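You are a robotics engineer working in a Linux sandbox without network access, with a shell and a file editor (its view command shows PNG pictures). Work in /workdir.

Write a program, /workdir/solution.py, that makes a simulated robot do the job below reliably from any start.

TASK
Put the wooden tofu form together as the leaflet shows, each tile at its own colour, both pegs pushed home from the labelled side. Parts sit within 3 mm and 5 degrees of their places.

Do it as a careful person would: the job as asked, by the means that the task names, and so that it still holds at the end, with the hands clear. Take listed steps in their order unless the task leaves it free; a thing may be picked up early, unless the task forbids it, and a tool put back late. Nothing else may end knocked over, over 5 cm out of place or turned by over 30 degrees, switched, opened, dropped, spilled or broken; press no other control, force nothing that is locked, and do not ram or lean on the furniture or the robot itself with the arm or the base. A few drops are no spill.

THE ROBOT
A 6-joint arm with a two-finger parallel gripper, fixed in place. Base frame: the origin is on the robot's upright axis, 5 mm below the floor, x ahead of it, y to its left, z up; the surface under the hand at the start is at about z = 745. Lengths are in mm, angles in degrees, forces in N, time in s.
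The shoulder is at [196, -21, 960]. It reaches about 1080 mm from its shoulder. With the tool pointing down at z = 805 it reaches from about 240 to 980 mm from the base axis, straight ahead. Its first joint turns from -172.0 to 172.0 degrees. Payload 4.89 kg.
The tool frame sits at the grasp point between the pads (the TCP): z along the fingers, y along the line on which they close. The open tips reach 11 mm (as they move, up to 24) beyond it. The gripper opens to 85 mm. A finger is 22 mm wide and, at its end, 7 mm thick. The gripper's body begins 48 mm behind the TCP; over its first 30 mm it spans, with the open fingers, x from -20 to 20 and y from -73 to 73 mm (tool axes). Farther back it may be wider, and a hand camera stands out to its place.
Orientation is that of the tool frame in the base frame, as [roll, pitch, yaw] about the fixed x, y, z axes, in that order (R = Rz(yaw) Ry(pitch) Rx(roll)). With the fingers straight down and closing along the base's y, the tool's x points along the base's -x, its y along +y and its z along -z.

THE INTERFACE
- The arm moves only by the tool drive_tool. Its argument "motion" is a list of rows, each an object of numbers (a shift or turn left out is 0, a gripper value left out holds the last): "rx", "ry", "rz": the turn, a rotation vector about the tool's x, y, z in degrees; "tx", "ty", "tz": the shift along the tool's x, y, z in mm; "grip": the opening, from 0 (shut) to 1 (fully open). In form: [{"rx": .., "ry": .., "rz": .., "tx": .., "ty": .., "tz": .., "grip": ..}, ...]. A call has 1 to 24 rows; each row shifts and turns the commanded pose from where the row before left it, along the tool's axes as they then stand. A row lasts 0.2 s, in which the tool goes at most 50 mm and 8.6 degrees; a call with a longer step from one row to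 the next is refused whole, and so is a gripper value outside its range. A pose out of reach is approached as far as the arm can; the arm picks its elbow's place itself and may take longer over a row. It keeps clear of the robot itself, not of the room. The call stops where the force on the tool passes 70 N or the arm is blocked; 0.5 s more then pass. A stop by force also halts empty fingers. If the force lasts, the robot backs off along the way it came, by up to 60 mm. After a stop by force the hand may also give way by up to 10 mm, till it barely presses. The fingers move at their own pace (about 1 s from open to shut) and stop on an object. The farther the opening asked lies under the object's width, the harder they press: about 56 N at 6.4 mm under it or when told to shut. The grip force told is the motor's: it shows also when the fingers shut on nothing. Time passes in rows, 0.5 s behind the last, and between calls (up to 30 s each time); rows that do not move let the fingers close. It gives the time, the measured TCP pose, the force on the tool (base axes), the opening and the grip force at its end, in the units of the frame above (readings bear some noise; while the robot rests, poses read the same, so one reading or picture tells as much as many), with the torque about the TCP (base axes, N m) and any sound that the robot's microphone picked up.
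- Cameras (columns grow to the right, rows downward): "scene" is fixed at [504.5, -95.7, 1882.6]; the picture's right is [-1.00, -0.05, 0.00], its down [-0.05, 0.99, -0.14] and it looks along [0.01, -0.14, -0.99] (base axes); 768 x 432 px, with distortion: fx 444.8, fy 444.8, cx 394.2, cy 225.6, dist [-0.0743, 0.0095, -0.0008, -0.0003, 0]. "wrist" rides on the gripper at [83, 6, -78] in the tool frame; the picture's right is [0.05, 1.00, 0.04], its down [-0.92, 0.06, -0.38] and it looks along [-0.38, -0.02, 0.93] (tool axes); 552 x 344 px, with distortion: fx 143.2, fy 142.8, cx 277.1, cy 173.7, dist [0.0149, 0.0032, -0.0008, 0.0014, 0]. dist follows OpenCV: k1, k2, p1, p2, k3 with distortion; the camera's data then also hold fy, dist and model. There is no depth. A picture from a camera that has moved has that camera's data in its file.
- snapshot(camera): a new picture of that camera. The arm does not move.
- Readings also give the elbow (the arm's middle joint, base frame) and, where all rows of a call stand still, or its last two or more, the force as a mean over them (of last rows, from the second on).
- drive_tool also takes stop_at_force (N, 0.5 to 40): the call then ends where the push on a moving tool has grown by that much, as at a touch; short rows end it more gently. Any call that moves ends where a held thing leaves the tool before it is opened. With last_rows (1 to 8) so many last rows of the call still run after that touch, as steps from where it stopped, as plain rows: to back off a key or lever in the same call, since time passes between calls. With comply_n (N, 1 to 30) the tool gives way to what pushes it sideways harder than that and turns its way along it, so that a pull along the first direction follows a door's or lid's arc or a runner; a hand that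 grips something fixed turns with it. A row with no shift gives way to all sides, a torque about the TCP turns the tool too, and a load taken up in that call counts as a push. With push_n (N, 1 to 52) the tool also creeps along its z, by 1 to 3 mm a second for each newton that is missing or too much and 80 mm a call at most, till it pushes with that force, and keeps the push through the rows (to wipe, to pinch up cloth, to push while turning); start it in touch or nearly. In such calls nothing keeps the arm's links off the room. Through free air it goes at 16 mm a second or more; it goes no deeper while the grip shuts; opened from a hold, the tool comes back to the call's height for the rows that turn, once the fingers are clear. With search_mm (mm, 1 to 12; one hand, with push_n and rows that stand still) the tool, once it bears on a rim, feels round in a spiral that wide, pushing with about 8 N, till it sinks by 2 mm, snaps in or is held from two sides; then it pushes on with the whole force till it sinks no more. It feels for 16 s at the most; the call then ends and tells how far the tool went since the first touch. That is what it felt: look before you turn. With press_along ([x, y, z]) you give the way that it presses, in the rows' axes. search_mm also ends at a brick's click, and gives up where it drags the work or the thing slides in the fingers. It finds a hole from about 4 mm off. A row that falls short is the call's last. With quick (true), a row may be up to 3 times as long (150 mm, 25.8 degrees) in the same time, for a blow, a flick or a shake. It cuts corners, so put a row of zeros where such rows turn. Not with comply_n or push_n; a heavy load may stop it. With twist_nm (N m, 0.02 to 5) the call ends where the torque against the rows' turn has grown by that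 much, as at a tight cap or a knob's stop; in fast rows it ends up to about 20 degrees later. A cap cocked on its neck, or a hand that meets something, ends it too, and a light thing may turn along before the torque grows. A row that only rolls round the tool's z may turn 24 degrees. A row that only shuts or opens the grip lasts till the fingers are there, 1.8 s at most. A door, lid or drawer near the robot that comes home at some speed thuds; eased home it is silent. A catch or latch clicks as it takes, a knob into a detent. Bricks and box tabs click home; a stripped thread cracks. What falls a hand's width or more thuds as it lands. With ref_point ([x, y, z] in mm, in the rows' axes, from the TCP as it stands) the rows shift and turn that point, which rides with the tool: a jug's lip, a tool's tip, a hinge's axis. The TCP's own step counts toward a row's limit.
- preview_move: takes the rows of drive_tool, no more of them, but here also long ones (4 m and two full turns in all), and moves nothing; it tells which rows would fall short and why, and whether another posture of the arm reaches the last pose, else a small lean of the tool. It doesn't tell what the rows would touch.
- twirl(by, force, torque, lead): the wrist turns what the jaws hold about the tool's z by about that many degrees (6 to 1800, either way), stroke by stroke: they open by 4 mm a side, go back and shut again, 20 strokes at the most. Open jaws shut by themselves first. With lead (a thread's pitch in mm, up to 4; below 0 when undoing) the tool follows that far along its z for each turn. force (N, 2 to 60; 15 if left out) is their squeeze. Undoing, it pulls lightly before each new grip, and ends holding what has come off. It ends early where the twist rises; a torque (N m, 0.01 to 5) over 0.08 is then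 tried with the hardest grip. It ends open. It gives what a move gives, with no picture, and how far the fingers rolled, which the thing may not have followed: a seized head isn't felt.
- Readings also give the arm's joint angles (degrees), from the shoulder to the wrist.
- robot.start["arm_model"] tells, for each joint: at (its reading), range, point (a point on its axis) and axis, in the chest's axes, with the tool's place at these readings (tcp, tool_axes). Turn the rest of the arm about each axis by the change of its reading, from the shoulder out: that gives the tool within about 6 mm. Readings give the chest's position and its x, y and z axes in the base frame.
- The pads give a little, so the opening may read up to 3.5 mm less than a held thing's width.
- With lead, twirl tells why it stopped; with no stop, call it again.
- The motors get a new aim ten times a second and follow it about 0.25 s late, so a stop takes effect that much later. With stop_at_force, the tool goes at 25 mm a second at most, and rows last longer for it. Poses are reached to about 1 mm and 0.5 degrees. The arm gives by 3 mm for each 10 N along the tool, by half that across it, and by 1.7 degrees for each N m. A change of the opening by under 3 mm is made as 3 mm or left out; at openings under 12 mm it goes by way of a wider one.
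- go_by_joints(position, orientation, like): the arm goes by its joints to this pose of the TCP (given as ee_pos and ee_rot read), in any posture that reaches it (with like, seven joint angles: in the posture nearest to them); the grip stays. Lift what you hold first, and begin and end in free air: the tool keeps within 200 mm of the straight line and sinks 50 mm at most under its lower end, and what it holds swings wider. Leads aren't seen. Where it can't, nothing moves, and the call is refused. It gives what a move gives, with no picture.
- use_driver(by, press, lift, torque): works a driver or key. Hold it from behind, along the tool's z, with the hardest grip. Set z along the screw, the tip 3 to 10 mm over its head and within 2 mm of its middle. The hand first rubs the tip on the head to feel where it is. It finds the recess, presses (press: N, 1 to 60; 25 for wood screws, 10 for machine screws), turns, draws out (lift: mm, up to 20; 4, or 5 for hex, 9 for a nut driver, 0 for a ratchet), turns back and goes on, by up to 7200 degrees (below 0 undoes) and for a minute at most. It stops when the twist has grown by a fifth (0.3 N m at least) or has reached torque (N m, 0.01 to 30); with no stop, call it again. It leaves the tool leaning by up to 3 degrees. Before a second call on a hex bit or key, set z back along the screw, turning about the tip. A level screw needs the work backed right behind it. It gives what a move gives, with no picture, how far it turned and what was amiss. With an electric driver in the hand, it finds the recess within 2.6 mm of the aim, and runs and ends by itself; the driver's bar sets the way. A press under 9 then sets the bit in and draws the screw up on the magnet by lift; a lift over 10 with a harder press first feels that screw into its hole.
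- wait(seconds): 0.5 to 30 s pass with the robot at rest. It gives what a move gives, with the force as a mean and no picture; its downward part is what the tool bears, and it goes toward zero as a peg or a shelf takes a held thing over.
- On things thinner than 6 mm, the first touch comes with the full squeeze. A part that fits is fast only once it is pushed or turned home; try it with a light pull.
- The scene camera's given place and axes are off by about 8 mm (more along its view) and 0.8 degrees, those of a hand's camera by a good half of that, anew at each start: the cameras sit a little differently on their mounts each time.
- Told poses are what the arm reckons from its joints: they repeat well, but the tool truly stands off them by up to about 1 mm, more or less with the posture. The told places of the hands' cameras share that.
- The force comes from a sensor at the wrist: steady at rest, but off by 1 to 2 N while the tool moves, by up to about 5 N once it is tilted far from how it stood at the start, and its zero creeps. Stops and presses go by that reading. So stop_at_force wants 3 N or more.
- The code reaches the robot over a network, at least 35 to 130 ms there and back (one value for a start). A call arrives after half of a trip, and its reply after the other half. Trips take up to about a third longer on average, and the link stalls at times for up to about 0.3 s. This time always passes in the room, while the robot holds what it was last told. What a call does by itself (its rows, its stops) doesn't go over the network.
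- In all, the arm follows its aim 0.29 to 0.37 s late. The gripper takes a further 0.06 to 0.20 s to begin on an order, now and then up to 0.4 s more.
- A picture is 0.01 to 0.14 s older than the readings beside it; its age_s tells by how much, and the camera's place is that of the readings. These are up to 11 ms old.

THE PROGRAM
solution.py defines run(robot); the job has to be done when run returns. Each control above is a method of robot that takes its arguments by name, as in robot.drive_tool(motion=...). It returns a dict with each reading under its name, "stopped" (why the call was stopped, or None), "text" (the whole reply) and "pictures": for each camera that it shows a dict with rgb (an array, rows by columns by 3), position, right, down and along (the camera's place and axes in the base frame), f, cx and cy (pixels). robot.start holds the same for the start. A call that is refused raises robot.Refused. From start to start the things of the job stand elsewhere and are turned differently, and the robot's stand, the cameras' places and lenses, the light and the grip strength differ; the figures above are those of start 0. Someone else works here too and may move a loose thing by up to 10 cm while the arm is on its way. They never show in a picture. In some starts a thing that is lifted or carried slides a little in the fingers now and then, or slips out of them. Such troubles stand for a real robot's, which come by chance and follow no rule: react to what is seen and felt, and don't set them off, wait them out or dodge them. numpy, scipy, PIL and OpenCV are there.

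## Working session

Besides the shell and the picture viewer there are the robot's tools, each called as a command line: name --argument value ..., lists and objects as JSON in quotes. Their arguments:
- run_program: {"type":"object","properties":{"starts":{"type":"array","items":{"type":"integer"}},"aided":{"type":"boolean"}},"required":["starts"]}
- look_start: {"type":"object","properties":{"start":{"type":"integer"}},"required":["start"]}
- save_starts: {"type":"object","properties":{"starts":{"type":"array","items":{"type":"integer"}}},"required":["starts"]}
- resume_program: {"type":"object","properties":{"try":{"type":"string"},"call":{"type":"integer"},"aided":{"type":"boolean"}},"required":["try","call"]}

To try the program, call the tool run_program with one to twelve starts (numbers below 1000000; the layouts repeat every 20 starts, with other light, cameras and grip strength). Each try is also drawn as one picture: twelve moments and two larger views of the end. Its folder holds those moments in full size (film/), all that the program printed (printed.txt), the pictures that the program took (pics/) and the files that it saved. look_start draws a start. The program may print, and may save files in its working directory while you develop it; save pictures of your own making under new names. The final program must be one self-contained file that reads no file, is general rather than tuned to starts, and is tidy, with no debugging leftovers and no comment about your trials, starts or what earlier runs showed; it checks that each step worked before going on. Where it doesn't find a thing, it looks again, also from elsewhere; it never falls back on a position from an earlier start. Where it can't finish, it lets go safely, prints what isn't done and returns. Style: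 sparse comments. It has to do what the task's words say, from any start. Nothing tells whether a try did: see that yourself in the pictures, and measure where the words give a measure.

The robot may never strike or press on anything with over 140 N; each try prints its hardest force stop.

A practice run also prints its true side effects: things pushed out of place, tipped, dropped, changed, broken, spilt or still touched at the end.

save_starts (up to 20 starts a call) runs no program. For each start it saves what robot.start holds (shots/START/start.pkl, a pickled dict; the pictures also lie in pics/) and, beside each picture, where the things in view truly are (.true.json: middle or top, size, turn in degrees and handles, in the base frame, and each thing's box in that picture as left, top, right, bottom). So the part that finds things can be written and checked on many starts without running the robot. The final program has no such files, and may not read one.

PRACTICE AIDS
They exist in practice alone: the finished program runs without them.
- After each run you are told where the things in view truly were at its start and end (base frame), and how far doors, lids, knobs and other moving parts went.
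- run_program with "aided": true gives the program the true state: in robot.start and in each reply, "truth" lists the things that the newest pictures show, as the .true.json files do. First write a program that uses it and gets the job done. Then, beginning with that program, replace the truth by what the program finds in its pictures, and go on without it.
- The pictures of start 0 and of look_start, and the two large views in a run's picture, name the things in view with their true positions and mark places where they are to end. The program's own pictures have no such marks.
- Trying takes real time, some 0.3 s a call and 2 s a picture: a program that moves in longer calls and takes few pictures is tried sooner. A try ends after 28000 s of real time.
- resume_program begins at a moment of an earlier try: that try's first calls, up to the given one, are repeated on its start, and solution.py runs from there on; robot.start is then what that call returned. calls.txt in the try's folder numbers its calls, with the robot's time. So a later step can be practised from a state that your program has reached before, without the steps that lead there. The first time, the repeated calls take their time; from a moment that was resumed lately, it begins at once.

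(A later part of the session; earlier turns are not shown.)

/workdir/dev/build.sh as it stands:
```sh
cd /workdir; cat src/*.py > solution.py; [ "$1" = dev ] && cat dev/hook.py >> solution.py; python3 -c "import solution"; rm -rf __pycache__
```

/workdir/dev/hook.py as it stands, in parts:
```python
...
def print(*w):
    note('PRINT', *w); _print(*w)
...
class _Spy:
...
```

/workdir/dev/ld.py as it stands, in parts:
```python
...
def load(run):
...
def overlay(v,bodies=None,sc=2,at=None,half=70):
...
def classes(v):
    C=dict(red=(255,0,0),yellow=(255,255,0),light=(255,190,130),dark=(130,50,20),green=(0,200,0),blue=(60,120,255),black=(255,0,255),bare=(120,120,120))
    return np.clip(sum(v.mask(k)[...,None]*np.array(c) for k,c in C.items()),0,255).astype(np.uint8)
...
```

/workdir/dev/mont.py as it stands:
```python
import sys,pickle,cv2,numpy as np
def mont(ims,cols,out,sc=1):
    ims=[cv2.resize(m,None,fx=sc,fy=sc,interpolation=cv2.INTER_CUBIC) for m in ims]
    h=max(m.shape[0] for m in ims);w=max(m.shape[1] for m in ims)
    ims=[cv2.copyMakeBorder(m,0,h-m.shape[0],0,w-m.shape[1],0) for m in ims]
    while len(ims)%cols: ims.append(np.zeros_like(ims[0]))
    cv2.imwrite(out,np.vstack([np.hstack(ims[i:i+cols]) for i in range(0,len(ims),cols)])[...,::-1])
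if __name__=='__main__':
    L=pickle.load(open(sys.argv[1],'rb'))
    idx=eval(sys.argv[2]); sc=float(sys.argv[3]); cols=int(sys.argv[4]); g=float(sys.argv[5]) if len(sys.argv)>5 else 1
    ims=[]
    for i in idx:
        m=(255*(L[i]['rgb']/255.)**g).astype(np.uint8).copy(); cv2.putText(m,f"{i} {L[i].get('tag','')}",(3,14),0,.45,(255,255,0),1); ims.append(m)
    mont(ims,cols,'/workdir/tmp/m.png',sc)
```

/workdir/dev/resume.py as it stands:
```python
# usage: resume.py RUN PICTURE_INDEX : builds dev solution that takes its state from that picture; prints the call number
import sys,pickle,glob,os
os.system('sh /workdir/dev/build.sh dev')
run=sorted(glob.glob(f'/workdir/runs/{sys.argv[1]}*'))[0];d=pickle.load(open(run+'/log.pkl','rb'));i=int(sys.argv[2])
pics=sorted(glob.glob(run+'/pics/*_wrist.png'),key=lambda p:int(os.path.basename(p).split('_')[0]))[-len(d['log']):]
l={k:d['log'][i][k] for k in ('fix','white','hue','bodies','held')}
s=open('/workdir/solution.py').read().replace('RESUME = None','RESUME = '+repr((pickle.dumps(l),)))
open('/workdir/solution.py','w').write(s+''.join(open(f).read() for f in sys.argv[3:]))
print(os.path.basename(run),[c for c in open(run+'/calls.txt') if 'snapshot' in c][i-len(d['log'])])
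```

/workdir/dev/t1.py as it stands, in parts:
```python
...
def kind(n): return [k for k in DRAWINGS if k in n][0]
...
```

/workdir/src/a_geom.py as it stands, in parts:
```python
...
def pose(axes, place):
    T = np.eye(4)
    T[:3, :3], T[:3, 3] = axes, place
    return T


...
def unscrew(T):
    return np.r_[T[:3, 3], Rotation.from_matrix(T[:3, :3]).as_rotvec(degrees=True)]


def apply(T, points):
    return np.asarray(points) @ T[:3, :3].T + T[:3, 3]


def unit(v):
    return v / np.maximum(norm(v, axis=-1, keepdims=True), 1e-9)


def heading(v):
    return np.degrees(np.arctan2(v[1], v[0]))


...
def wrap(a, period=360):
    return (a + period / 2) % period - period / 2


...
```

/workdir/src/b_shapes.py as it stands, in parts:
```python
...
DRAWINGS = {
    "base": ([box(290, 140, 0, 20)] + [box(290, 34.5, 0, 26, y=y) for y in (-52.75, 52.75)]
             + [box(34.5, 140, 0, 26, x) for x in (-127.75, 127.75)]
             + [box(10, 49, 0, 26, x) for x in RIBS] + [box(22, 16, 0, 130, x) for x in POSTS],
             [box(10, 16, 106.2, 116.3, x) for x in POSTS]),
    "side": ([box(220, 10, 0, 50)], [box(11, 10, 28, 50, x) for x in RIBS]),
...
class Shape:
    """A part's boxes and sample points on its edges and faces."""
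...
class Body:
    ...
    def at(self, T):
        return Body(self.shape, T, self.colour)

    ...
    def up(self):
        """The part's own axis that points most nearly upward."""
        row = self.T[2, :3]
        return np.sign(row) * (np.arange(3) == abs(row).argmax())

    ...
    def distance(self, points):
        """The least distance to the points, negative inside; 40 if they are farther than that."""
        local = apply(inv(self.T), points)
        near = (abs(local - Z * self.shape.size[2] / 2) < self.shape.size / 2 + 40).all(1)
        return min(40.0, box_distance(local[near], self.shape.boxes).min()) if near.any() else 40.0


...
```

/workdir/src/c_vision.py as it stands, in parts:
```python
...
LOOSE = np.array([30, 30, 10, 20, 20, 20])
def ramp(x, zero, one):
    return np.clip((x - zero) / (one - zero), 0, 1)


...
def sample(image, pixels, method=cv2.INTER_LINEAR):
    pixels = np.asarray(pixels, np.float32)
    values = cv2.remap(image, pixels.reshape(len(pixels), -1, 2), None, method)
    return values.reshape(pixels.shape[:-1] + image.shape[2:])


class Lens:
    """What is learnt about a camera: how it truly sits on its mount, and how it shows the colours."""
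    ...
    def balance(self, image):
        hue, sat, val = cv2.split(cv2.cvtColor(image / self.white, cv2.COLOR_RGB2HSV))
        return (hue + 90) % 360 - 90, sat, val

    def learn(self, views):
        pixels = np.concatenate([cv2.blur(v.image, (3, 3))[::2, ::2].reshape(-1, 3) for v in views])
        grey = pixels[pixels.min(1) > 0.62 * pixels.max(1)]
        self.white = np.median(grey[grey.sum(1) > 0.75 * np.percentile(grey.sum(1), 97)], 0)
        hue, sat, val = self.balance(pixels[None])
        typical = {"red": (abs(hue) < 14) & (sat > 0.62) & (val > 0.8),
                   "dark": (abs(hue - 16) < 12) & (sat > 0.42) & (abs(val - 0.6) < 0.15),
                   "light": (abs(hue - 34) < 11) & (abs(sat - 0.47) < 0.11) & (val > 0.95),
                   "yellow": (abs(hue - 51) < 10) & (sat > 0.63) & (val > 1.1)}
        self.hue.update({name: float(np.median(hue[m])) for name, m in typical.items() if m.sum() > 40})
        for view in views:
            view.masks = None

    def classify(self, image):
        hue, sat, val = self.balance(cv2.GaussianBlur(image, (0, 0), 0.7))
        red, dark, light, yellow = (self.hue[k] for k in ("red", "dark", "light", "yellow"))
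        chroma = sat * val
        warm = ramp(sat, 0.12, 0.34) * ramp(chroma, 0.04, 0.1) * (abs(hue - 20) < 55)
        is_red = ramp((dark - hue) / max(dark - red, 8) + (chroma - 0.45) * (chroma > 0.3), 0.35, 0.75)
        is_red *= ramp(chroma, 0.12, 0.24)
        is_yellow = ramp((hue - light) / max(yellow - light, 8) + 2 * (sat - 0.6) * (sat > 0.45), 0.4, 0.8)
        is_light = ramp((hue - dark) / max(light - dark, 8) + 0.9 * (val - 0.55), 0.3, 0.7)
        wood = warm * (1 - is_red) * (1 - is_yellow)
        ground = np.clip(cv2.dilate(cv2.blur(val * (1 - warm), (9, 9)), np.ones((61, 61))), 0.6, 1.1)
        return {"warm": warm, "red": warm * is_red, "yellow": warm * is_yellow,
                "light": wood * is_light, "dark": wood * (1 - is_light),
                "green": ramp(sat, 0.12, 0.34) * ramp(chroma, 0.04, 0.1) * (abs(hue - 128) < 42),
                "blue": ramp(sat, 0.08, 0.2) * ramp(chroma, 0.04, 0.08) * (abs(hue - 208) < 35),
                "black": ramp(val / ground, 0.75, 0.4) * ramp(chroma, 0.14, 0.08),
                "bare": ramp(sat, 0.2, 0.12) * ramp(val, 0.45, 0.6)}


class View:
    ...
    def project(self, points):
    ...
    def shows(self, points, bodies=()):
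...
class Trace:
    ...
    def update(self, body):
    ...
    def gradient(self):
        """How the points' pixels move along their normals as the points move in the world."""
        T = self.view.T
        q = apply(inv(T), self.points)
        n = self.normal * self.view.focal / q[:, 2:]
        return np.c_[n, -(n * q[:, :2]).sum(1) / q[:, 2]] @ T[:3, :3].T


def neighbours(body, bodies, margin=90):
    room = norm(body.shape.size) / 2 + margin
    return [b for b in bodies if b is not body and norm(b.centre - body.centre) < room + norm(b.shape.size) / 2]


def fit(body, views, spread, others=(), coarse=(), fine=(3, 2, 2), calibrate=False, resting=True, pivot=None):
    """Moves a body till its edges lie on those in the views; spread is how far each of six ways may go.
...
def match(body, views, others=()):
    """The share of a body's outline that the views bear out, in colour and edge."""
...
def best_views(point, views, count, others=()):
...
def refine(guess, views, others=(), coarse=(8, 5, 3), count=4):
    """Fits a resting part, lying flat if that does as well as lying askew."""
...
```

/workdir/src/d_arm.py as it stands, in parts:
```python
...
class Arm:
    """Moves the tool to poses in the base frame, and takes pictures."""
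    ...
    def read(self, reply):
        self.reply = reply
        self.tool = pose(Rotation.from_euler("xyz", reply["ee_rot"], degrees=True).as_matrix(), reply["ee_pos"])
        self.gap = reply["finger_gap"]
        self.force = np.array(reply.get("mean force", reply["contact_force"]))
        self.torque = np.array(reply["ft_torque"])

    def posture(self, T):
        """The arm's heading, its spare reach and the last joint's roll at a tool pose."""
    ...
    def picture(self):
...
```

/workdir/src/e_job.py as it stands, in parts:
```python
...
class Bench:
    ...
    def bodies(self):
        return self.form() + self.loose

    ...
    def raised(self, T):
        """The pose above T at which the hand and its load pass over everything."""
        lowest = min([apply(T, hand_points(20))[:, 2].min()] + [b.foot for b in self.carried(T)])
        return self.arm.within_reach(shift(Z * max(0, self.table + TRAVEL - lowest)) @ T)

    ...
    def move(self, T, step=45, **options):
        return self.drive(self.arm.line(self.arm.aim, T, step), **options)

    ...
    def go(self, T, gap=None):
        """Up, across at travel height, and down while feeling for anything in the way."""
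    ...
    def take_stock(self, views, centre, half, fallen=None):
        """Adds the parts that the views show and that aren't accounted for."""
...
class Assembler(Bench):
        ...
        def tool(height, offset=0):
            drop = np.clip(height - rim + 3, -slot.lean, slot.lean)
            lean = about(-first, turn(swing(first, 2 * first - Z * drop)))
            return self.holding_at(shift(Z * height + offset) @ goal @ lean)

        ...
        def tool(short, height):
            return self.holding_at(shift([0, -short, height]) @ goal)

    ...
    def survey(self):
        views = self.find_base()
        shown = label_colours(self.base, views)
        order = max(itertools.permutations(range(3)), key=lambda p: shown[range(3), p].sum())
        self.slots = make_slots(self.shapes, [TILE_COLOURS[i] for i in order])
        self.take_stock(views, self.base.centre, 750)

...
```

View /workdir/tmp/o.png

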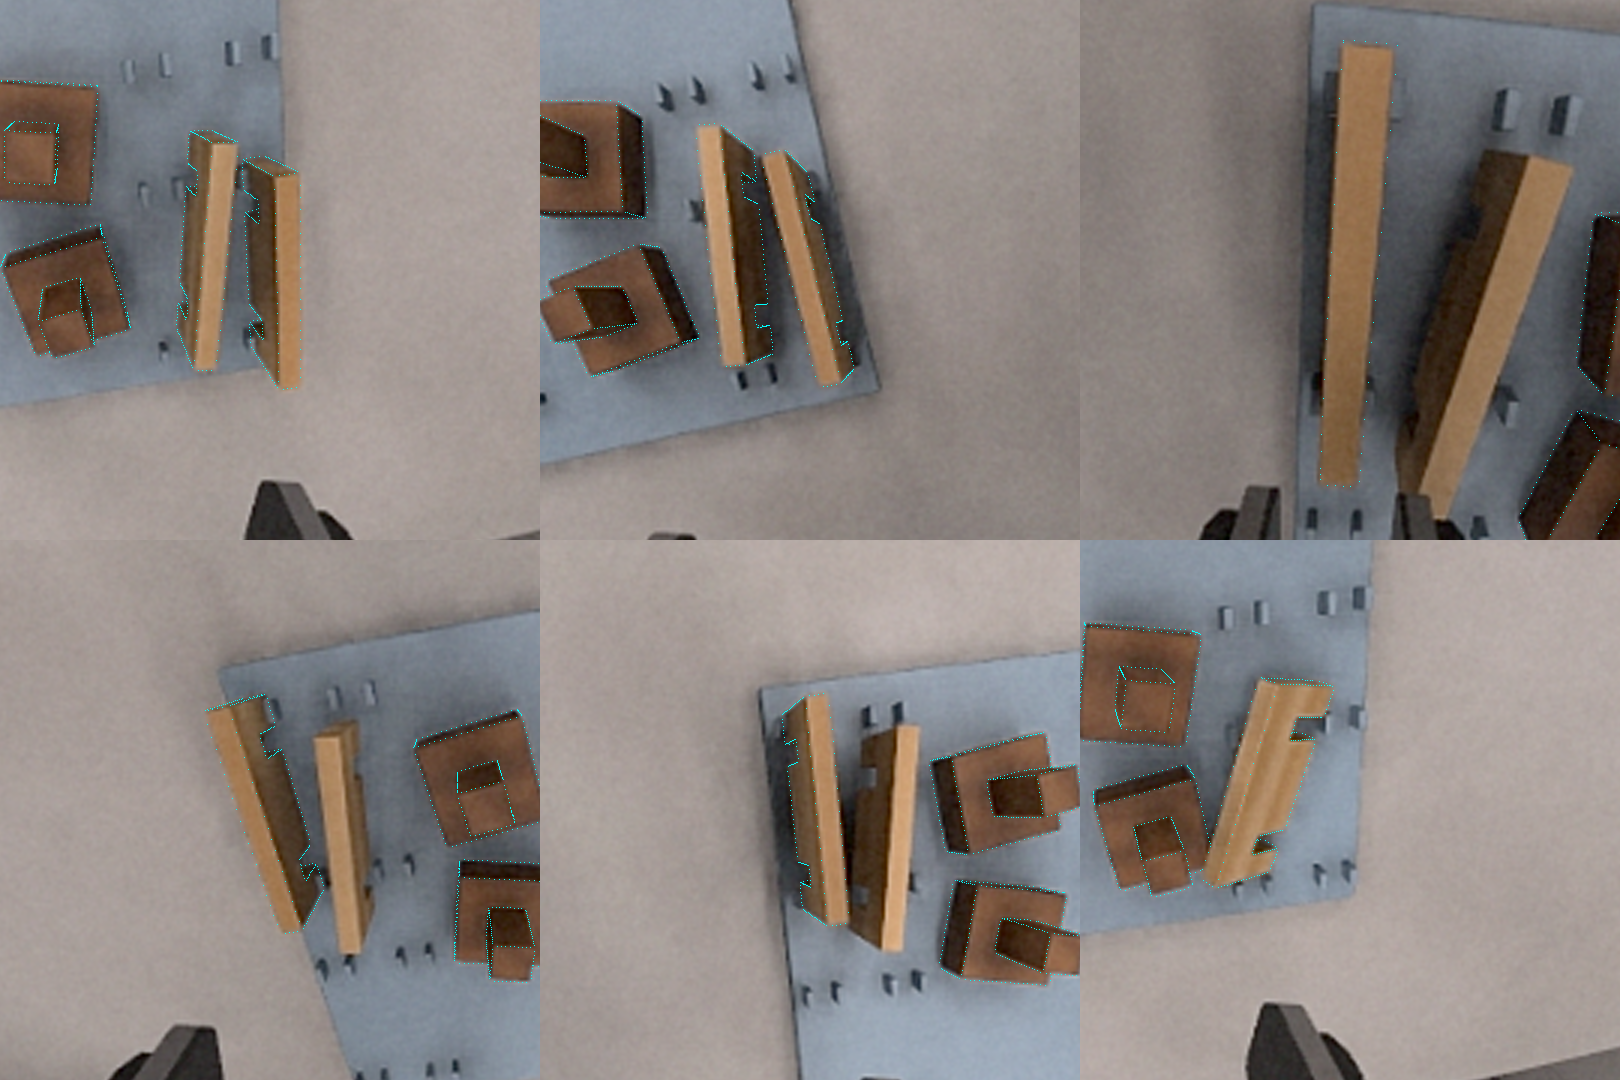

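```bash
cd /workdir
grep -h "inspect" runs/012_start*/notes.txt >/dev/null; python3 - <<'E'
import re,glob,collections
import numpy as np
np.set_printoptions(suppress=True,precision=1,linewidth=170)
D=collections.defaultdict(list)
for f in sorted(glob.glob('runs/012_start*/notes.txt')):
    for l in open(f):
        m=re.match(r'(\d+)s p(\d+) (\w.*)',l)
        if m and not m.group(3).startswith(('stock','PRINT','stopped','SOUND')): cur=m.group(3).split()[-1]
        if 'inspect' in l:
            D[cur].append([float(l.split('inspect')[1].split()[0])]+list(map(float,re.search(r'\[(.*?)\]',l).group(1).split())))
for k,v in D.items():
    v=np.array(v);print(k,len(v),'score min',np.sort(v[:,0])[:4]*100,'mean',v[:,1:].mean(0),'sd',v[:,1:].std(0),'max',abs(v[:,1:]).max(0))
exec(open('dev/ld.py').read().split("if __name__")[0])
V=load('012_start7');s=pickle.load(open('shots/7/start.pkl','rb'))
class R: start=s
a=Arm(R);print(a.shoulder,V[61].tool,a.posture(V[61].tool),[b.centre for b in V[61].bodies if b.colour=='green']);print(s['arm_model']['range'])
import json
names=collections.Counter()
for i in range(20):
    t=json.load(open(glob.glob(f'shots/{i}/pics/*scene.true.json')[0]));t=t if isinstance(t,list) else t.get('things',t)
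    names.update(set(x['name'] for x in t))
    if i<2: print([x for x in t if 'leaf' in x['name']])
print(names)
E
```

```text
side 20 score min [71. 73. 76. 78.] mean [ 0.  -0.   0.2 -0.1  0.1 -0. ] sd [0.3 0.3 0.3 0.2 0.1 0.1] max [0.5 0.5 1.  0.6 0.2 0.2]
tile 26 score min [71. 78. 79. 88.] mean [-0.1 -0.  -0.6  0.   0.1 -0. ] sd [0.6 0.7 0.5 0.3 0.6 0.2] max [1.  1.4 1.4 0.5 1.5 0.4]
board 27 score min [43. 60. 61. 63.] mean [ 0.   0.3 -0.   0.1 -0.   0. ] sd [0.4 0.6 0.4 0.6 0.3 0.2] max [1.  1.3 1.2 1.3 0.7 0.5]
block 15 score min [54. 61. 62. 73.] mean [-0.   0.5 -0.3  0.3 -0.1 -0. ] sd [0.6 0.7 0.3 0.5 0.4 0.5] max [1.4 1.4 0.9 1.1 1.  1.3]
bar 5 score min [91. 93. 93. 97.] mean [ 0.   0.3 -0.8  0.1  0.1 -0.1] sd [0.4 0.3 0.2 0.2 0.1 0. ] max [0.6 0.6 1.1 0.4 0.2 0.1]
peg 8 score min [22. 31. 67. 74.] mean [ 0.1 -0.5 -0.8  0.2  0.5  0.3] sd [0.4 2.6 0.7 0.5 0.7 0.9] max [0.8 5.2 2.1 0.9 1.5 2.5]
[ 59.9   0.1 960.2] [[  -0.98    0.      0.17   24.41]
 [  -0.02    0.99   -0.15 -540.91]
 [  -0.17   -0.16   -0.97  874.6 ]
 [   0.      0.      0.      1.  ]] (np.float64(-114.00341148996804), np.float64(399.7404012457084), np.float64(114.06523218522767)) [array([  28.15, -544.43,  751.11])]
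[[-170.0, 170.0], [-95.0, 112.0], [0.0, 0.0], [2.0, 164.0], [-66.0, 273.0], [-170.0, 170.0], [-175.0, 175.0]]
[]
[]
Counter({'press bar': 20, 'press block': 20, 'yellow pattern tile': 20, 'green pattern tile': 20, 'red pattern tile': 20, 'mould base': 20, 'cross board': 20, 'mould side': 20, 'locking peg': 20})
```

```bash
cd /workdir && cat > tmp/x.py <<'E'
def run(robot):
    class S(_Spy):
        def __getattr__(s, n):
            f = _Spy.__getattr__(s, n)
            def call(**k):
                o = f(**k)
                if n != 'snapshot': open('texts.txt','a').write(n + ' ' + str(len(k.get('motion', []))) + ' ' + str(o['stopped']) + '\n' + o['text'] + '\n' + str([x for x in o]) + '\n\n')
                return o
            return call
    job = Assembler(S(robot)); job.survey()
    slot = job.slots[2]; part = [b for b in job.loose if b.colour == 'green'][0]
    job.arm.picture()
    T = np.array([[-0.98, 0., 0.17, 24.41], [-0.02, 0.99, -0.15, -540.91], [-0.17, -0.16, -0.97, 815], [0, 0, 0, 1]])
    T = pose(Rotation.from_matrix(T[:3, :3]).as_matrix(), T[:3, 3])
    job.go(job.raised(T), 67)
    rows = [dict(zip(("tx", "ty", "tz", "rx", "ry", "rz"), unscrew(inv(job.arm.aim) @ T).round(4).tolist()))]
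    job.arm.robot.preview_move(motion=rows)
    job.arm.robot.preview_move(motion=[dict(tx=600), dict(tx=600), dict(rz=170), dict(rz=170)])
    job.go(T)
    job.move(T, 10)
E
python3 dev/resume.py 012_start7 60 tmp/x.py
```

```text
012_start7 156 259.9 s snapshot
```

resume_program --try "012_start7" --call 156 --aided true

```text
start 7: the program ran to its end; ended at 274 s after 9 calls; force stops 0; side effects: none; picture: runs/013_start7/film.png
truly, at the start (base frame, mm): mould base middle [487.0, -411.0, 807.0], turned 130.0 degrees; mould side middle [751.0, -275.0, 773.0], turned 35.0 degrees; mould side middle [720.0, -231.0, 773.0], turned 35.0 degrees; green pattern tile middle [28.0, -544.0, 749.0], turned -90.0 degrees; press block middle [467.0, -672.0, 768.0], turned -141.0 degrees; yellow pattern tile middle [109.0, -457.0, 744.0], turned 17.0 degrees; press block middle [186.0, -594.0, 777.0], turned 172.0 degrees; red pattern tile middle [140.0, -535.0, 761.0], turned -148.0 degrees; press block middle [82.0, -635.0, 777.0], turned 10.0 degrees; cross board middle [301.0, -655.0, 770.0], turned 32.0 degrees; cross board middle [276.0, -615.0, 770.0], turned -172.0 degrees; cross board middle [176.0, -733.0, 770.0], turned 32.0 degrees; cross board middle [176.0, -700.0, 770.0], turned 30.0 degrees; press bar middle [684.0, -179.0, 755.0], turned -158.0 degrees; locking peg middle [761.0, -37.0, 756.0], turned 37.0 degrees; locking peg middle [622.0, -138.0, 756.0], turned -71.0 degrees
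truly, at the end (base frame, mm): mould base middle [388.0, -421.0, 807.0], turned 121.0 degrees; mould side middle [361.0, -437.0, 785.0], turned -59.0 degrees; mould side middle [415.0, -405.0, 785.0], turned -59.0 degrees; green pattern tile middle [28.0, -544.0, 749.0], turned -90.0 degrees; press block middle [467.0, -672.0, 768.0], turned -141.0 degrees; yellow pattern tile middle [109.0, -457.0, 744.0], turned 17.0 degrees; press block middle [186.0, -594.0, 777.0], turned 172.0 degrees; red pattern tile middle [140.0, -535.0, 761.0], turned -148.0 degrees; press block middle [82.0, -635.0, 777.0], turned 10.0 degrees; cross board middle [301.0, -655.0, 770.0], turned 32.0 degrees; cross board middle [276.0, -615.0, 770.0], turned -172.0 degrees; cross board middle [176.0, -733.0, 770.0], turned 32.0 degrees; cross board middle [176.0, -700.0, 770.0], turned 30.0 degrees; press bar middle [684.0, -179.0, 755.0], turned -158.0 degrees; locking peg middle [761.0, -37.0, 756.0], turned 37.0 degrees; locking peg middle [622.0, -138.0, 756.0], turned -71.0 degrees
```

```bash
cd /workdir && grep -v "^chest\|^elbow\|^finger\|^clock\|ft_torque" runs/013_start7/texts.txt | cut -c1-330 | tail -62
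```

```text
drive_tool 24 None
ee_pos: [22.1, -538.5, 925.4]
ee_rot: [-174.0, 11.4, 166.4]
contact_force: [-0.9, 1.0, -0.1]
joint angles: [-114.1, 9.4, 0.0, 115.6, 129.0, 77.8, -99.4]
joints allow a turn about the tool's z of: [270.0, -70.0]

drive_tool 3 None
ee_pos: [24.1, -540.3, 925.9]
ee_rot: [-170.8, 10.0, -178.6]
contact_force: [-1.2, 1.2, 0.0]
joint angles: [-114.1, 9.5, 0.0, 115.6, 129.2, 77.1, -114.2]
joints allow a turn about the tool's z of: [290.0, -60.0]

drive_tool 3 None
ee_pos: [24.1, -540.3, 925.9]
ee_rot: [-170.8, 10.0, -178.6]
contact_force: [-1.1, 1.3, -0.4]
mean force: [-1.11, 1.19, -0.02]
joint angles: [-114.1, 9.5, 0.0, 115.6, 129.2, 77.1, -114.2]
joints allow a turn about the tool's z of: [290.0, -60.0]

preview_move 1 None
would fall short: row 1 (row 1: the arm would meet the robot's body; short by 59.0 mm and 0.0 degrees; no clear posture reaches the last pose from here; it does with the tool turned by [0.0, 15.0, -2.0] degrees about the base axes)
['stopped', 'text', 'would fall short', 'truth', 'pictures']

preview_move 4 None
would fall short: row 1, 2, 3, 4 (row 1: the arm would meet the robot's body; short by 596.0 mm and 0.0 degrees; no clear posture reaches the last pose from here)
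['stopped', 'text', 'would fall short', 'truth', 'pictures']

drive_tool 3 None
ee_pos: [24.1, -540.3, 925.9]
ee_rot: [-170.8, 10.0, -178.6]
contact_force: [-1.1, 0.9, 0.2]
joint angles: [-114.1, 9.5, 0.0, 115.6, 129.2, 77.1, -114.2]
joints allow a turn about the tool's z of: [290.0, -60.0]

drive_tool 7 None
ee_pos: [24.3, -540.4, 873.2]
ee_rot: [-170.8, 10.0, -178.6]
contact_force: [-0.9, 0.8, 0.7]
joint angles: [-114.1, 14.6, 0.0, 119.0, 137.7, 77.1, -114.2]
out of reach, approached as far as the arm can: row 4 (row 4: the arm would meet the robot's body; short by 18.0 mm and 0.0 degrees)
joints allow a turn about the tool's z of: [280.0, -60.0]

drive_tool 7 None
ee_pos: [24.4, -540.3, 873.2]
ee_rot: [-170.8, 10.0, -178.6]
contact_force: [-0.7, 0.8, 0.6]
joint angles: [-114.1, 14.6, 0.0, 119.0, 137.7, 77.1, -114.2]
out of reach, approached as far as the arm can: row 1 (row 1: the arm would meet the robot's body; short by 10.0 mm and 0.0 degrees)
joints allow a turn about the tool's z of: [280.0, -60.0]
```

```bash
cd /workdir
cat > dev/t2.py <<'E'
exec(open('dev/ld.py').read().split("if __name__")[0])
ims=[];D=[]
for s in (1,2,3,5,6,7,8,9,11,35):
    V=load(f'012_start{s}');row=[]
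    for i,v in enumerate(V):
        if v.held and v.held.kind=='tile' and not V[i-1].held:
            u=V[i-1];b=[b for b in u.bodies if b.colour==v.held.colour][0]
            b=fit(b,V[i-3:i],LOOSE,u.bodies)
            D.append((s,i,u,b,v,v.held.at(v.tool@v.held.T)))
g=np.linspace(-26,26,105);x,y=np.meshgrid(g,g)
for s,i,u,b,v,h in D:
    for w,c in ((u,b),(v,h)):
        P=apply(c.T,np.stack([x,y,0*x+12],-1)*c.shape.scale)
        m=sample(w.image,w.project(P),cv2.INTER_CUBIC).sum(2);m=m/np.median(m)
        m=np.clip(128+(m-1)*900,0,255).astype(np.uint8);m=np.dstack([m]*3);cv2.putText(m,f'{s}{c.colour[0]}',(2,12),0,.4,(255,0,0));ims.append(m)
mont(ims,12,'tmp/o.png',1)
pickle.dump([(s,i) for s,i,*_ in D],open('tmp/tiles.pkl','wb'))
E
python3 dev/t2.py
```

```text
(no output)
```

View /workdir/tmp/o.png

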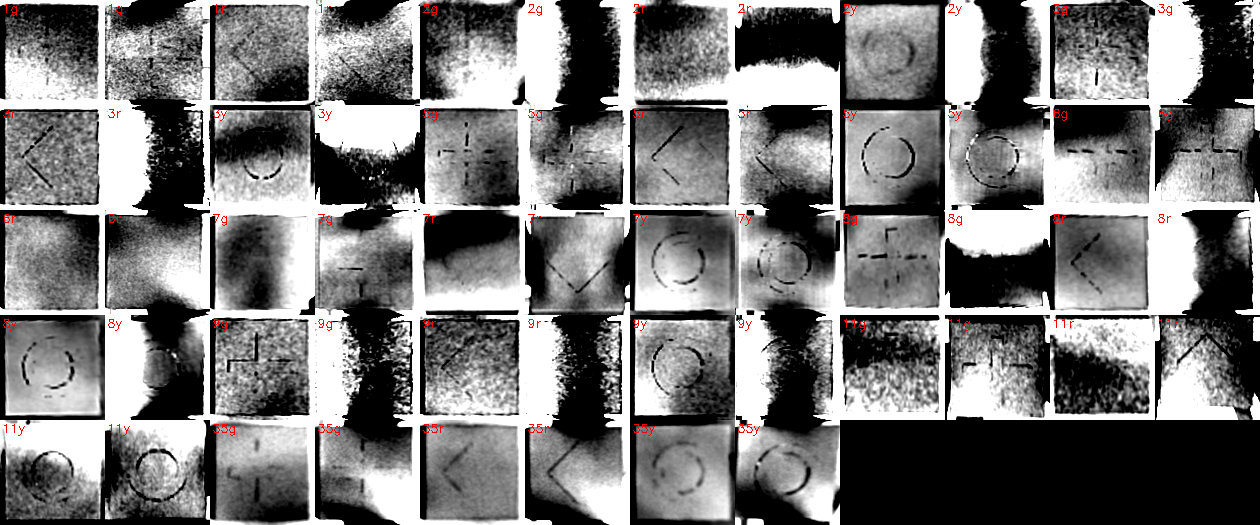

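```bash
cd /workdir && cat >> src/c_vision.py <<'E'
def relief(tile, views):
    """How far the thin dark walls of a cross, ring or diamond on a tile's upper face stand out of the grain."""
    x, y = np.meshgrid(*[np.arange(-21, 21.1, 0.5)] * 2)
    points = apply(tile.T, np.stack([x, y, np.full_like(x, 6 + 6 * tile.up[2])], -1) * tile.shape.scale)
    levels = [np.minimum(abs(x), abs(y)), np.hypot(x, y), (abs(x) + abs(y)) / 2 ** 0.5]
    scores = []
    for view in views:
        face = np.log(sample(view.image, view.project(points), cv2.INTER_CUBIC).sum(2).clip(1))
        smooth = cv2.GaussianBlur(cv2.medianBlur(face[::3, ::3].copy(), 5), (0, 0), 0.5)
        dark = cv2.resize(smooth, None, fx=3, fy=3)[1:-1, 1:-1] - face
        dark = (dark - cv2.GaussianBlur(dark, (0, 0), 4)) * view.shows(points.reshape(-1, 3)).reshape(x.shape)
        toward = unit(apply(inv(tile.T), view.T[:3, 3])[:2])
        sums = []
        for level, sign in itertools.product(levels, (1, -1)):
            dy, dx = np.gradient(level, 0.5)
            weight = np.maximum(sign * (dx * toward[0] + dy * toward[1]), 0)
            bands = weight * np.exp(-((level - np.arange(1, 17, 0.4)[:, None, None]) / 0.7) ** 2)
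            sums.append((bands * dark).sum((1, 2)) / norm(bands, axis=(1, 2)))
        scores.append(np.max(sums) / (1.48 * np.median(np.abs(sums))))
    return scores


E
cat > dev/t2.py <<'E'
exec(open('dev/ld.py').read().split("if __name__")[0])
L={}
for s,i in pickle.load(open('tmp/tiles.pkl','rb'))+[(1,67),(1,70)]:
    if s not in L: L[s]=load(f'012_start{s}')
    V=L[s];u=V[i-1]
    b=min([b for b in u.bodies if b.kind=='tile'],key=lambda b:norm(b.centre-u.tool[:3,3]))
    b=fit(b,V[i-3:i],LOOSE,u.bodies)
    t=[t for t in u.truth if b.colour in t['name']][0]
    print(s,b.colour,t['tilt'],round(u.focal[0]),np.array(relief(b,V[i-3:i])),np.array([relief(v.held.at(v.tool@v.held.T),[v])[0] for v in V[i:i+2] if v.held]))
E
python3 dev/t2.py
```

```text
bash:  3361 Killed                     python3 dev/t2.py
```

```bash
cd /workdir && free -m | head -2; nproc; sed -i "s/if s not in L: L\[s\]=load/if s not in L: V=u=None;L={};L[s]=load/" dev/t2.py && python3 dev/t2.py
```

```text
               total        used        free      shared  buff/cache   available
Mem:            3983         292        3769          13          92        3691
2
1 green 0 246 [5.48 6.44 6.31] [5.91 6.47]
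1 red 0 246 [3.3  5.09 7.66] [6.58]
2 green 11 173 [ 2.18  2.84 10.29] [5.99 3.59]
2 red 0 173 [2.81 2.43 2.49] [4.41 3.22]
2 yellow 14 173 [3.23 3.95 7.79] [3.92 3.29]
3 green 0 179 [3.26 4.15 9.39] [4.32 3.86]
3 red 0 179 [ 3.09  2.98 14.76] [3.45 4.89]
3 yellow 0 179 [ 6.43  6.14 14.58] [5.07 6.85]
5 green 0 166 [ 7.83 15.54 12.24] [3.06 3.29]
5 red 0 166 [ 3.22  9.95 26.74] [14.43 11.56]
5 yellow 0 166 [ 7.59 29.2  37.88] [17.18 18.34]
6 green 0 228 [11.42 10.49 14.1 ] [15.38 19.4 ]
6 red 170 228 [2.82 2.43 2.3 ] [3.06 3.18]
7 green 0 151 [4.68 3.73 4.04] [6.21 4.97]
7 red 0 151 [7.94 9.92 3.68] [24.61 23.31]
7 yellow 0 151 [12.07 10.54 17.71] [13.52 14.92]
8 green 0 151 [ 5.05  6.81 22.73] [7.13 8.23]
8 red 0 151 [ 4.08  5.03 27.17] [5.66 9.46]
8 yellow 0 151 [13.06  5.83 28.19] [ 9.69 12.59]
9 green 0 181 [ 2.95  4.45 14.05] [4.05 3.67]
9 red 0 181 [2.69 2.5  7.59] [4.24 5.61]
9 yellow 0 181 [ 4.9   5.83 23.88] [11.84 13.66]
11 green 14 166 [2.43 2.33 4.79] [7.36 7.42]
11 red 29 166 [2.17 2.42 1.94] [14.41 20.23]
11 yellow 27 166 [ 8.74  9.67 17.1 ] [21.19 22.4 ]
35 green 0 186 [ 2.5   2.44 11.72] [14.27 15.5 ]
35 red 0 186 [ 3.24  4.78 18.86] [23.43 16.7 ]
35 yellow 8 186 [ 2.45  6.89 18.17] [22.3  23.83]
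1 red 169 246 [5.16 2.04 5.79] []
1 red 169 246 [9.1  2.47 2.64] []
```

```bash
cd /workdir && cat > dev/t3.py <<'E'
exec(open('dev/ld.py').read().split("if __name__")[0])
ims=[]
for s in (1,2,3,5,6,7,8,9,11,35):
    V=None;V=load(f'012_start{s}');im=np.zeros((200,300,3),np.float32)
    for v in V[18::3]:
        hue,sat,val=v.lens.balance(cv2.GaussianBlur(v.image,(0,0),.7))
        for b in v.bodies:
            if b.colour not in('light','dark') or norm(b.centre-v.T[:3,3])>350: continue
            sk=b.shape.skin;d=np.min(norm(sk[:,None]-b.shape.sharp[::2],axis=2),1);P=apply(b.T,sk[d>4.5]);P=P[P[:,2]>b.foot+3]
            if b.kind=='base': P=P[::6]
            if len(P)<3: continue
            P=P[v.shows(P,v.bodies)]
            if len(P)<3: continue
            px=v.project(P);h,sa,va=(sample(a,px) for a in(hue,sat,val));k=sa>.3
            np.add.at(im,(np.clip(199-va[k]*150,0,199).astype(int),np.clip((h[k]+5)*5,0,299).astype(int),int(b.colour=='light')),1)
    im=np.sqrt(cv2.GaussianBlur(im,(0,0),1.2));im=np.clip(im/(im.max((0,1))+1e-6)*400,0,255).astype(np.uint8)
    H=v.lens.hue
    for va in np.arange(0,1.3,.02):
        h=H['dark']+(0.5-.9*(va-.55))*max(H['light']-H['dark'],8);im[int(199-va*150),int((h+5)*5)]=255
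    cv2.putText(im,str(s),(2,12),0,.5,(255,255,255));im[:,-1]=100;ims.append(im)
mont(ims,5,'tmp/o.png',1)
E
python3 dev/t3.py
```

```text
(no output)
```

View /workdir/tmp/o.png

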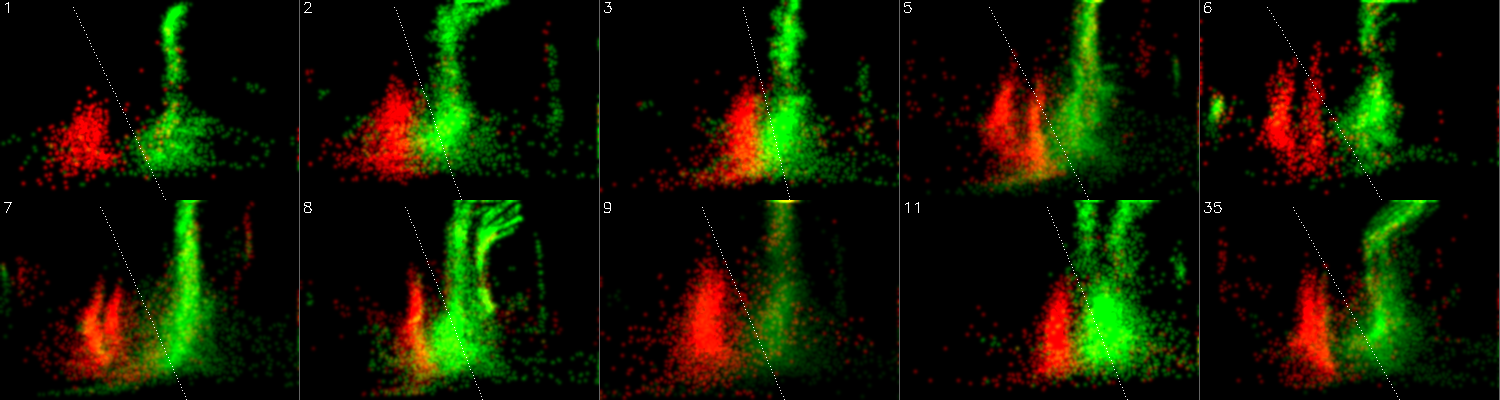

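```bash
cd /workdir && cat > dev/t4.py <<'E'
# offline check of stock-taking and refine on logged runs:  t4.py RUN...
exec(open('dev/ld.py').read().split("if __name__")[0])
import re
def err(b,truth):
    tr=[t for t in truth if b.kind in t['name']]
    if not tr: return 99,99,None
    t=min(tr,key=lambda t:norm(t['centre']-b.centre));return norm(t['centre']-b.centre),b.tilt-min(t['tilt'],180-t['tilt']),t
def job(V):
    j=Assembler.__new__(Assembler);i=[k for k,v in enumerate(V) if v.bodies][0]
    j.base=V[i].bodies[0];j.table=j.base.foot;j.shapes={k:Shape(k,j.scale) for k in DRAWINGS};j.slots=[];j.loose=[];j.held=None;return j,i
if __name__=='__main__':
  for r in sys.argv[1:]:
    V=None;V=load(r);j,i=job(V);views=V[i-17:i];V[0].lens.hue=Lens().hue;V[0].lens.learn(V[:11])
    t=time.time();j.take_stock(views,j.base.centre,750)
    print(r,round(time.time()-t),len(j.loose),' '.join(f"{b.kind[:2]}{b.score*100:.0f}"+('' if err(b,V[i].truth)[0]<4 and b.up[2]==1 else f'(!{err(b,V[i].truth)[0]:.0f})') for b in j.loose))
    out=[]
    for l in open(sorted(glob.glob(f'runs/{r}*'))[0]+'/notes.txt'):
        if 'pre-grasp' in l:
            k=int(l.split()[1][1:]);u=V[k];b=min([b for b in V[k-1].bodies[1:]],key=lambda b:b.distance(u.tool[None,:3,3]+u.tool[:3,2]*15-Z*35))
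            O=[o for o in V[k-1].bodies if o is not b];n=refine(b,V[k-2:k],O);e=err(n,V[k-1].truth)
            out.append(f"{b.kind[:2]}{n.score*100:.0f}"+('' if e[0]<2 and abs(e[1])<2.5 else f'(!{e[0]:.1f},{e[1]:.0f})'))
    print('    ',' '.join(out))
E
python3 - <<'E'
import re
s=open('/workdir/src/c_vision.py').read()
s=s.replace("""        is_light = ramp((hue - dark) / max(light - dark, 8) + 0.9 * (val - 0.55), 0.3, 0.7)
""","""        pale = (hue - (dark + light) / 2) / max(light - dark, 8) + 1.5 * np.maximum(val - 0.65, 0)
        doubt = 0.3 * ramp(val, 0.55, 0.25)
""")
s=s.replace('''"light": wood * is_light, "dark": wood * (1 - is_light),''','''"light": wood * ramp(doubt + pale, -0.2, 0.2), "dark": wood * ramp(doubt - pale, -0.2, 0.2),''')
s=s.replace('''(abs(sat - 0.47) < 0.11) & (val > 0.95),''','''(abs(sat - 0.47) < 0.11) & (val > 0.85) & (pixels.max(1) < 248),''')
open('/workdir/src/c_vision.py','w').write(s)
E
(python3 dev/t4.py 012_start{1,2,3,5,6} > tmp/a.txt 2>&1 &  python3 dev/t4.py 012_start{7,8,9,11,35} > tmp/b.txt 2>&1; wait); cat tmp/a.txt tmp/b.txt
```

```text
012_start1 8 15 ba94 si98 si95 cr91 cr88 cr86 cr78 bl99 bl95 bl92 pe100 pe100 ti99 ti89 ti100
     si98 si97 ti98 ti100 ti91 ti88
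012_start2 10 15 ba84 si93 si93 cr79 bl96 bl92 bl89 pe97 pe93 ti90 ti80 ti91 cr78 cr75 cr68
     si92 si93 ti94 ti92(!2.1,0) ti89 cr79
012_start3 8 15 ba94 si98 si97 cr91 cr89 cr84 cr78 bl99 bl99 bl98 pe100 pe99 ti99 ti96 ti99
     si98 si98 ti98 ti100 ti95 cr97 cr95 cr95 cr92
012_start5 8 12 ba96 si96 cr94 cr92 cr92 cr90 bl97 pe100 pe100 ti99 ti95 ti94
     si99 si100 ti100 ti100 ti100 ti96 cr95 cr97 cr96 cr100 bl99 bl98 bl98 ba96 pe100 pe100
012_start6 6 15 ba93 si95 si95 cr87 cr85 cr80 cr79 bl95 bl91 bl90 pe100 pe98 ti100 ti96 ti99
     si92 si98 ti99 ti100 ti95
012_start7 9 15 ba95 si97 si97 cr95 cr92 cr91 cr90 bl99 bl96 bl95 pe100 pe100 ti97 ti98 ti97
     si98 si99 si0 ti99(!1.5,-9) ti97 ti100 ti98(!4.8,8) cr95 cr94 cr96 cr98 bl100 bl98 bl99 ba93 pe100(!0.6,3)
012_start8 7 15 ba91 si96 si96 cr89 cr89 cr87 cr86 bl100 bl97 bl92 pe100 pe100 ti98 ti94 ti99
     si98 si96 ti98 ti100(!1.2,7) ti93 cr97 cr92 cr95 cr92 bl100 bl98 bl99 ba96 ba90 pe100(!0.3,3) pe100
012_start9 7 15 ba93 si98 si94 cr90 cr87 cr85 cr84 bl100 bl98 bl96 pe100 pe99 ti100 ti97 ti98
     si97 si98 ti99 ti99 ti99 cr97 cr97 cr94 cr90 bl100 bl99 bl99 ba93 pe100 pe100
012_start11 11 14 ba97 si97 si94 cr97 cr96 cr96 cr87 bl100 bl98 bl95 pe99 ti97 ti90 ti98
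     si99 si99 ti96 ti98(!2.5,-2) ti95 cr93 cr97 cr96
012_start35 8 14 ba90 si93 cr79 bl100 bl92 bl90 pe98 pe96 ti96 ti99 ti93 cr76 cr73 cr73
     si96 si94 ti100 ti99 ti94 ti99 ti95(!1.5,-8) cr91 cr82 cr86 cr82 bl100 bl94 bl94 ba82 pe99 pe99(!1.2,-3)
```

```bash
cd /workdir && cat > dev/t5.py <<'E'
exec(open('dev/t4.py').read().split("\nif __name__")[0])
ims=[]
for r in ('012_start2','012_start35'):
    V=None;V=load(r);j,i=job(V);views=V[i-17:i];V[0].lens.learn(V[:11]);j.take_stock(views,j.base.centre,750)
    b=min([b for b in j.loose if b.kind=='cross'],key=lambda b:b.score);O=neighbours(b,j.bodies())
    for v in best_views(b.centre,views,4,O):
        print(round(match(b,[v],O),2),round(match(b,[v]),2),end=' | ')
        x,y=np.clip(v.project(b.centre),45,v.size-45).astype(int)
        ims+= [overlay(v,[b],3,b.centre,45),cv2.resize(classes(v)[y-45:y+45,x-45:x+45],None,fx=3,fy=3)]
for r in ('012_start5','012_start11','012_start35'):
    V=None;V=load(r);j,i=job(V);views=V[i-17:i];j.take_stock(views,j.base.centre,750)
    sh=pickle.load(open(f'shots/{r[9:]}/start.pkl','rb'));sh=np.array(sh['arm_model']['point'][0])+sh['chest position']
    for t in V[i].truth:
        c=np.array(t['centre'])
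        if min(norm(c-b.centre) for b in j.bodies())>45: print('\n',r,t['name'],c,norm((c-sh)[:2]).round(),wrap(heading(c-sh)-heading(j.base.centre-sh)).round(),sum(v.shows(c[None])[0] for v in views),end='')
mont(ims,4,'tmp/o.png',1)
import json
R=[]
for i in range(40):
    s=pickle.load(open(f'shots/{i}/start.pkl','rb'));sh=np.array(s['arm_model']['point'][0])+s['chest position']
    t=json.load(open(glob.glob(f'shots/{i}/pics/*scene.true.json')[0]));t=t if isinstance(t,list) else t.get('things',t)
    b=[np.array(x['centre']) for x in t if 'base' in x['name']][0]
    R+=[(norm((x['centre']-sh)[:2]),wrap(heading(x['centre']-sh)-heading(b-sh)),norm(x['centre']-b)) for x in t]
print('\n',np.percentile(R,[0,1,5,50,95,99,100],axis=0).T)
E
python3 dev/t5.py
```

```text
0.67 0.67 | 0.66 0.66 | 0.7 0.7 | 0.69 0.69 | 0.87 0.87 | 0.78 0.78 | 0.76 0.59 | 0.67 0.67 | 
 012_start5 press block [ 347. -547.  777.] 618.0 -50.0 0
 012_start5 press block [ 377. -356.  785.] 477.0 -36.0 6
 012_start11 locking peg [686. -47. 740.] 628.0 34.0 6
 012_start35 mould side [ 439. -452.  781.] 590.0 -32.0 7
 [[310.41 342.   424.56 635.51 834.06 889.07 915.58]
 [-61.06 -56.82 -46.21 -20.6   35.88  41.77  49.35]
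 [  0.     0.     0.   338.39 482.06 532.35 556.03]]
```

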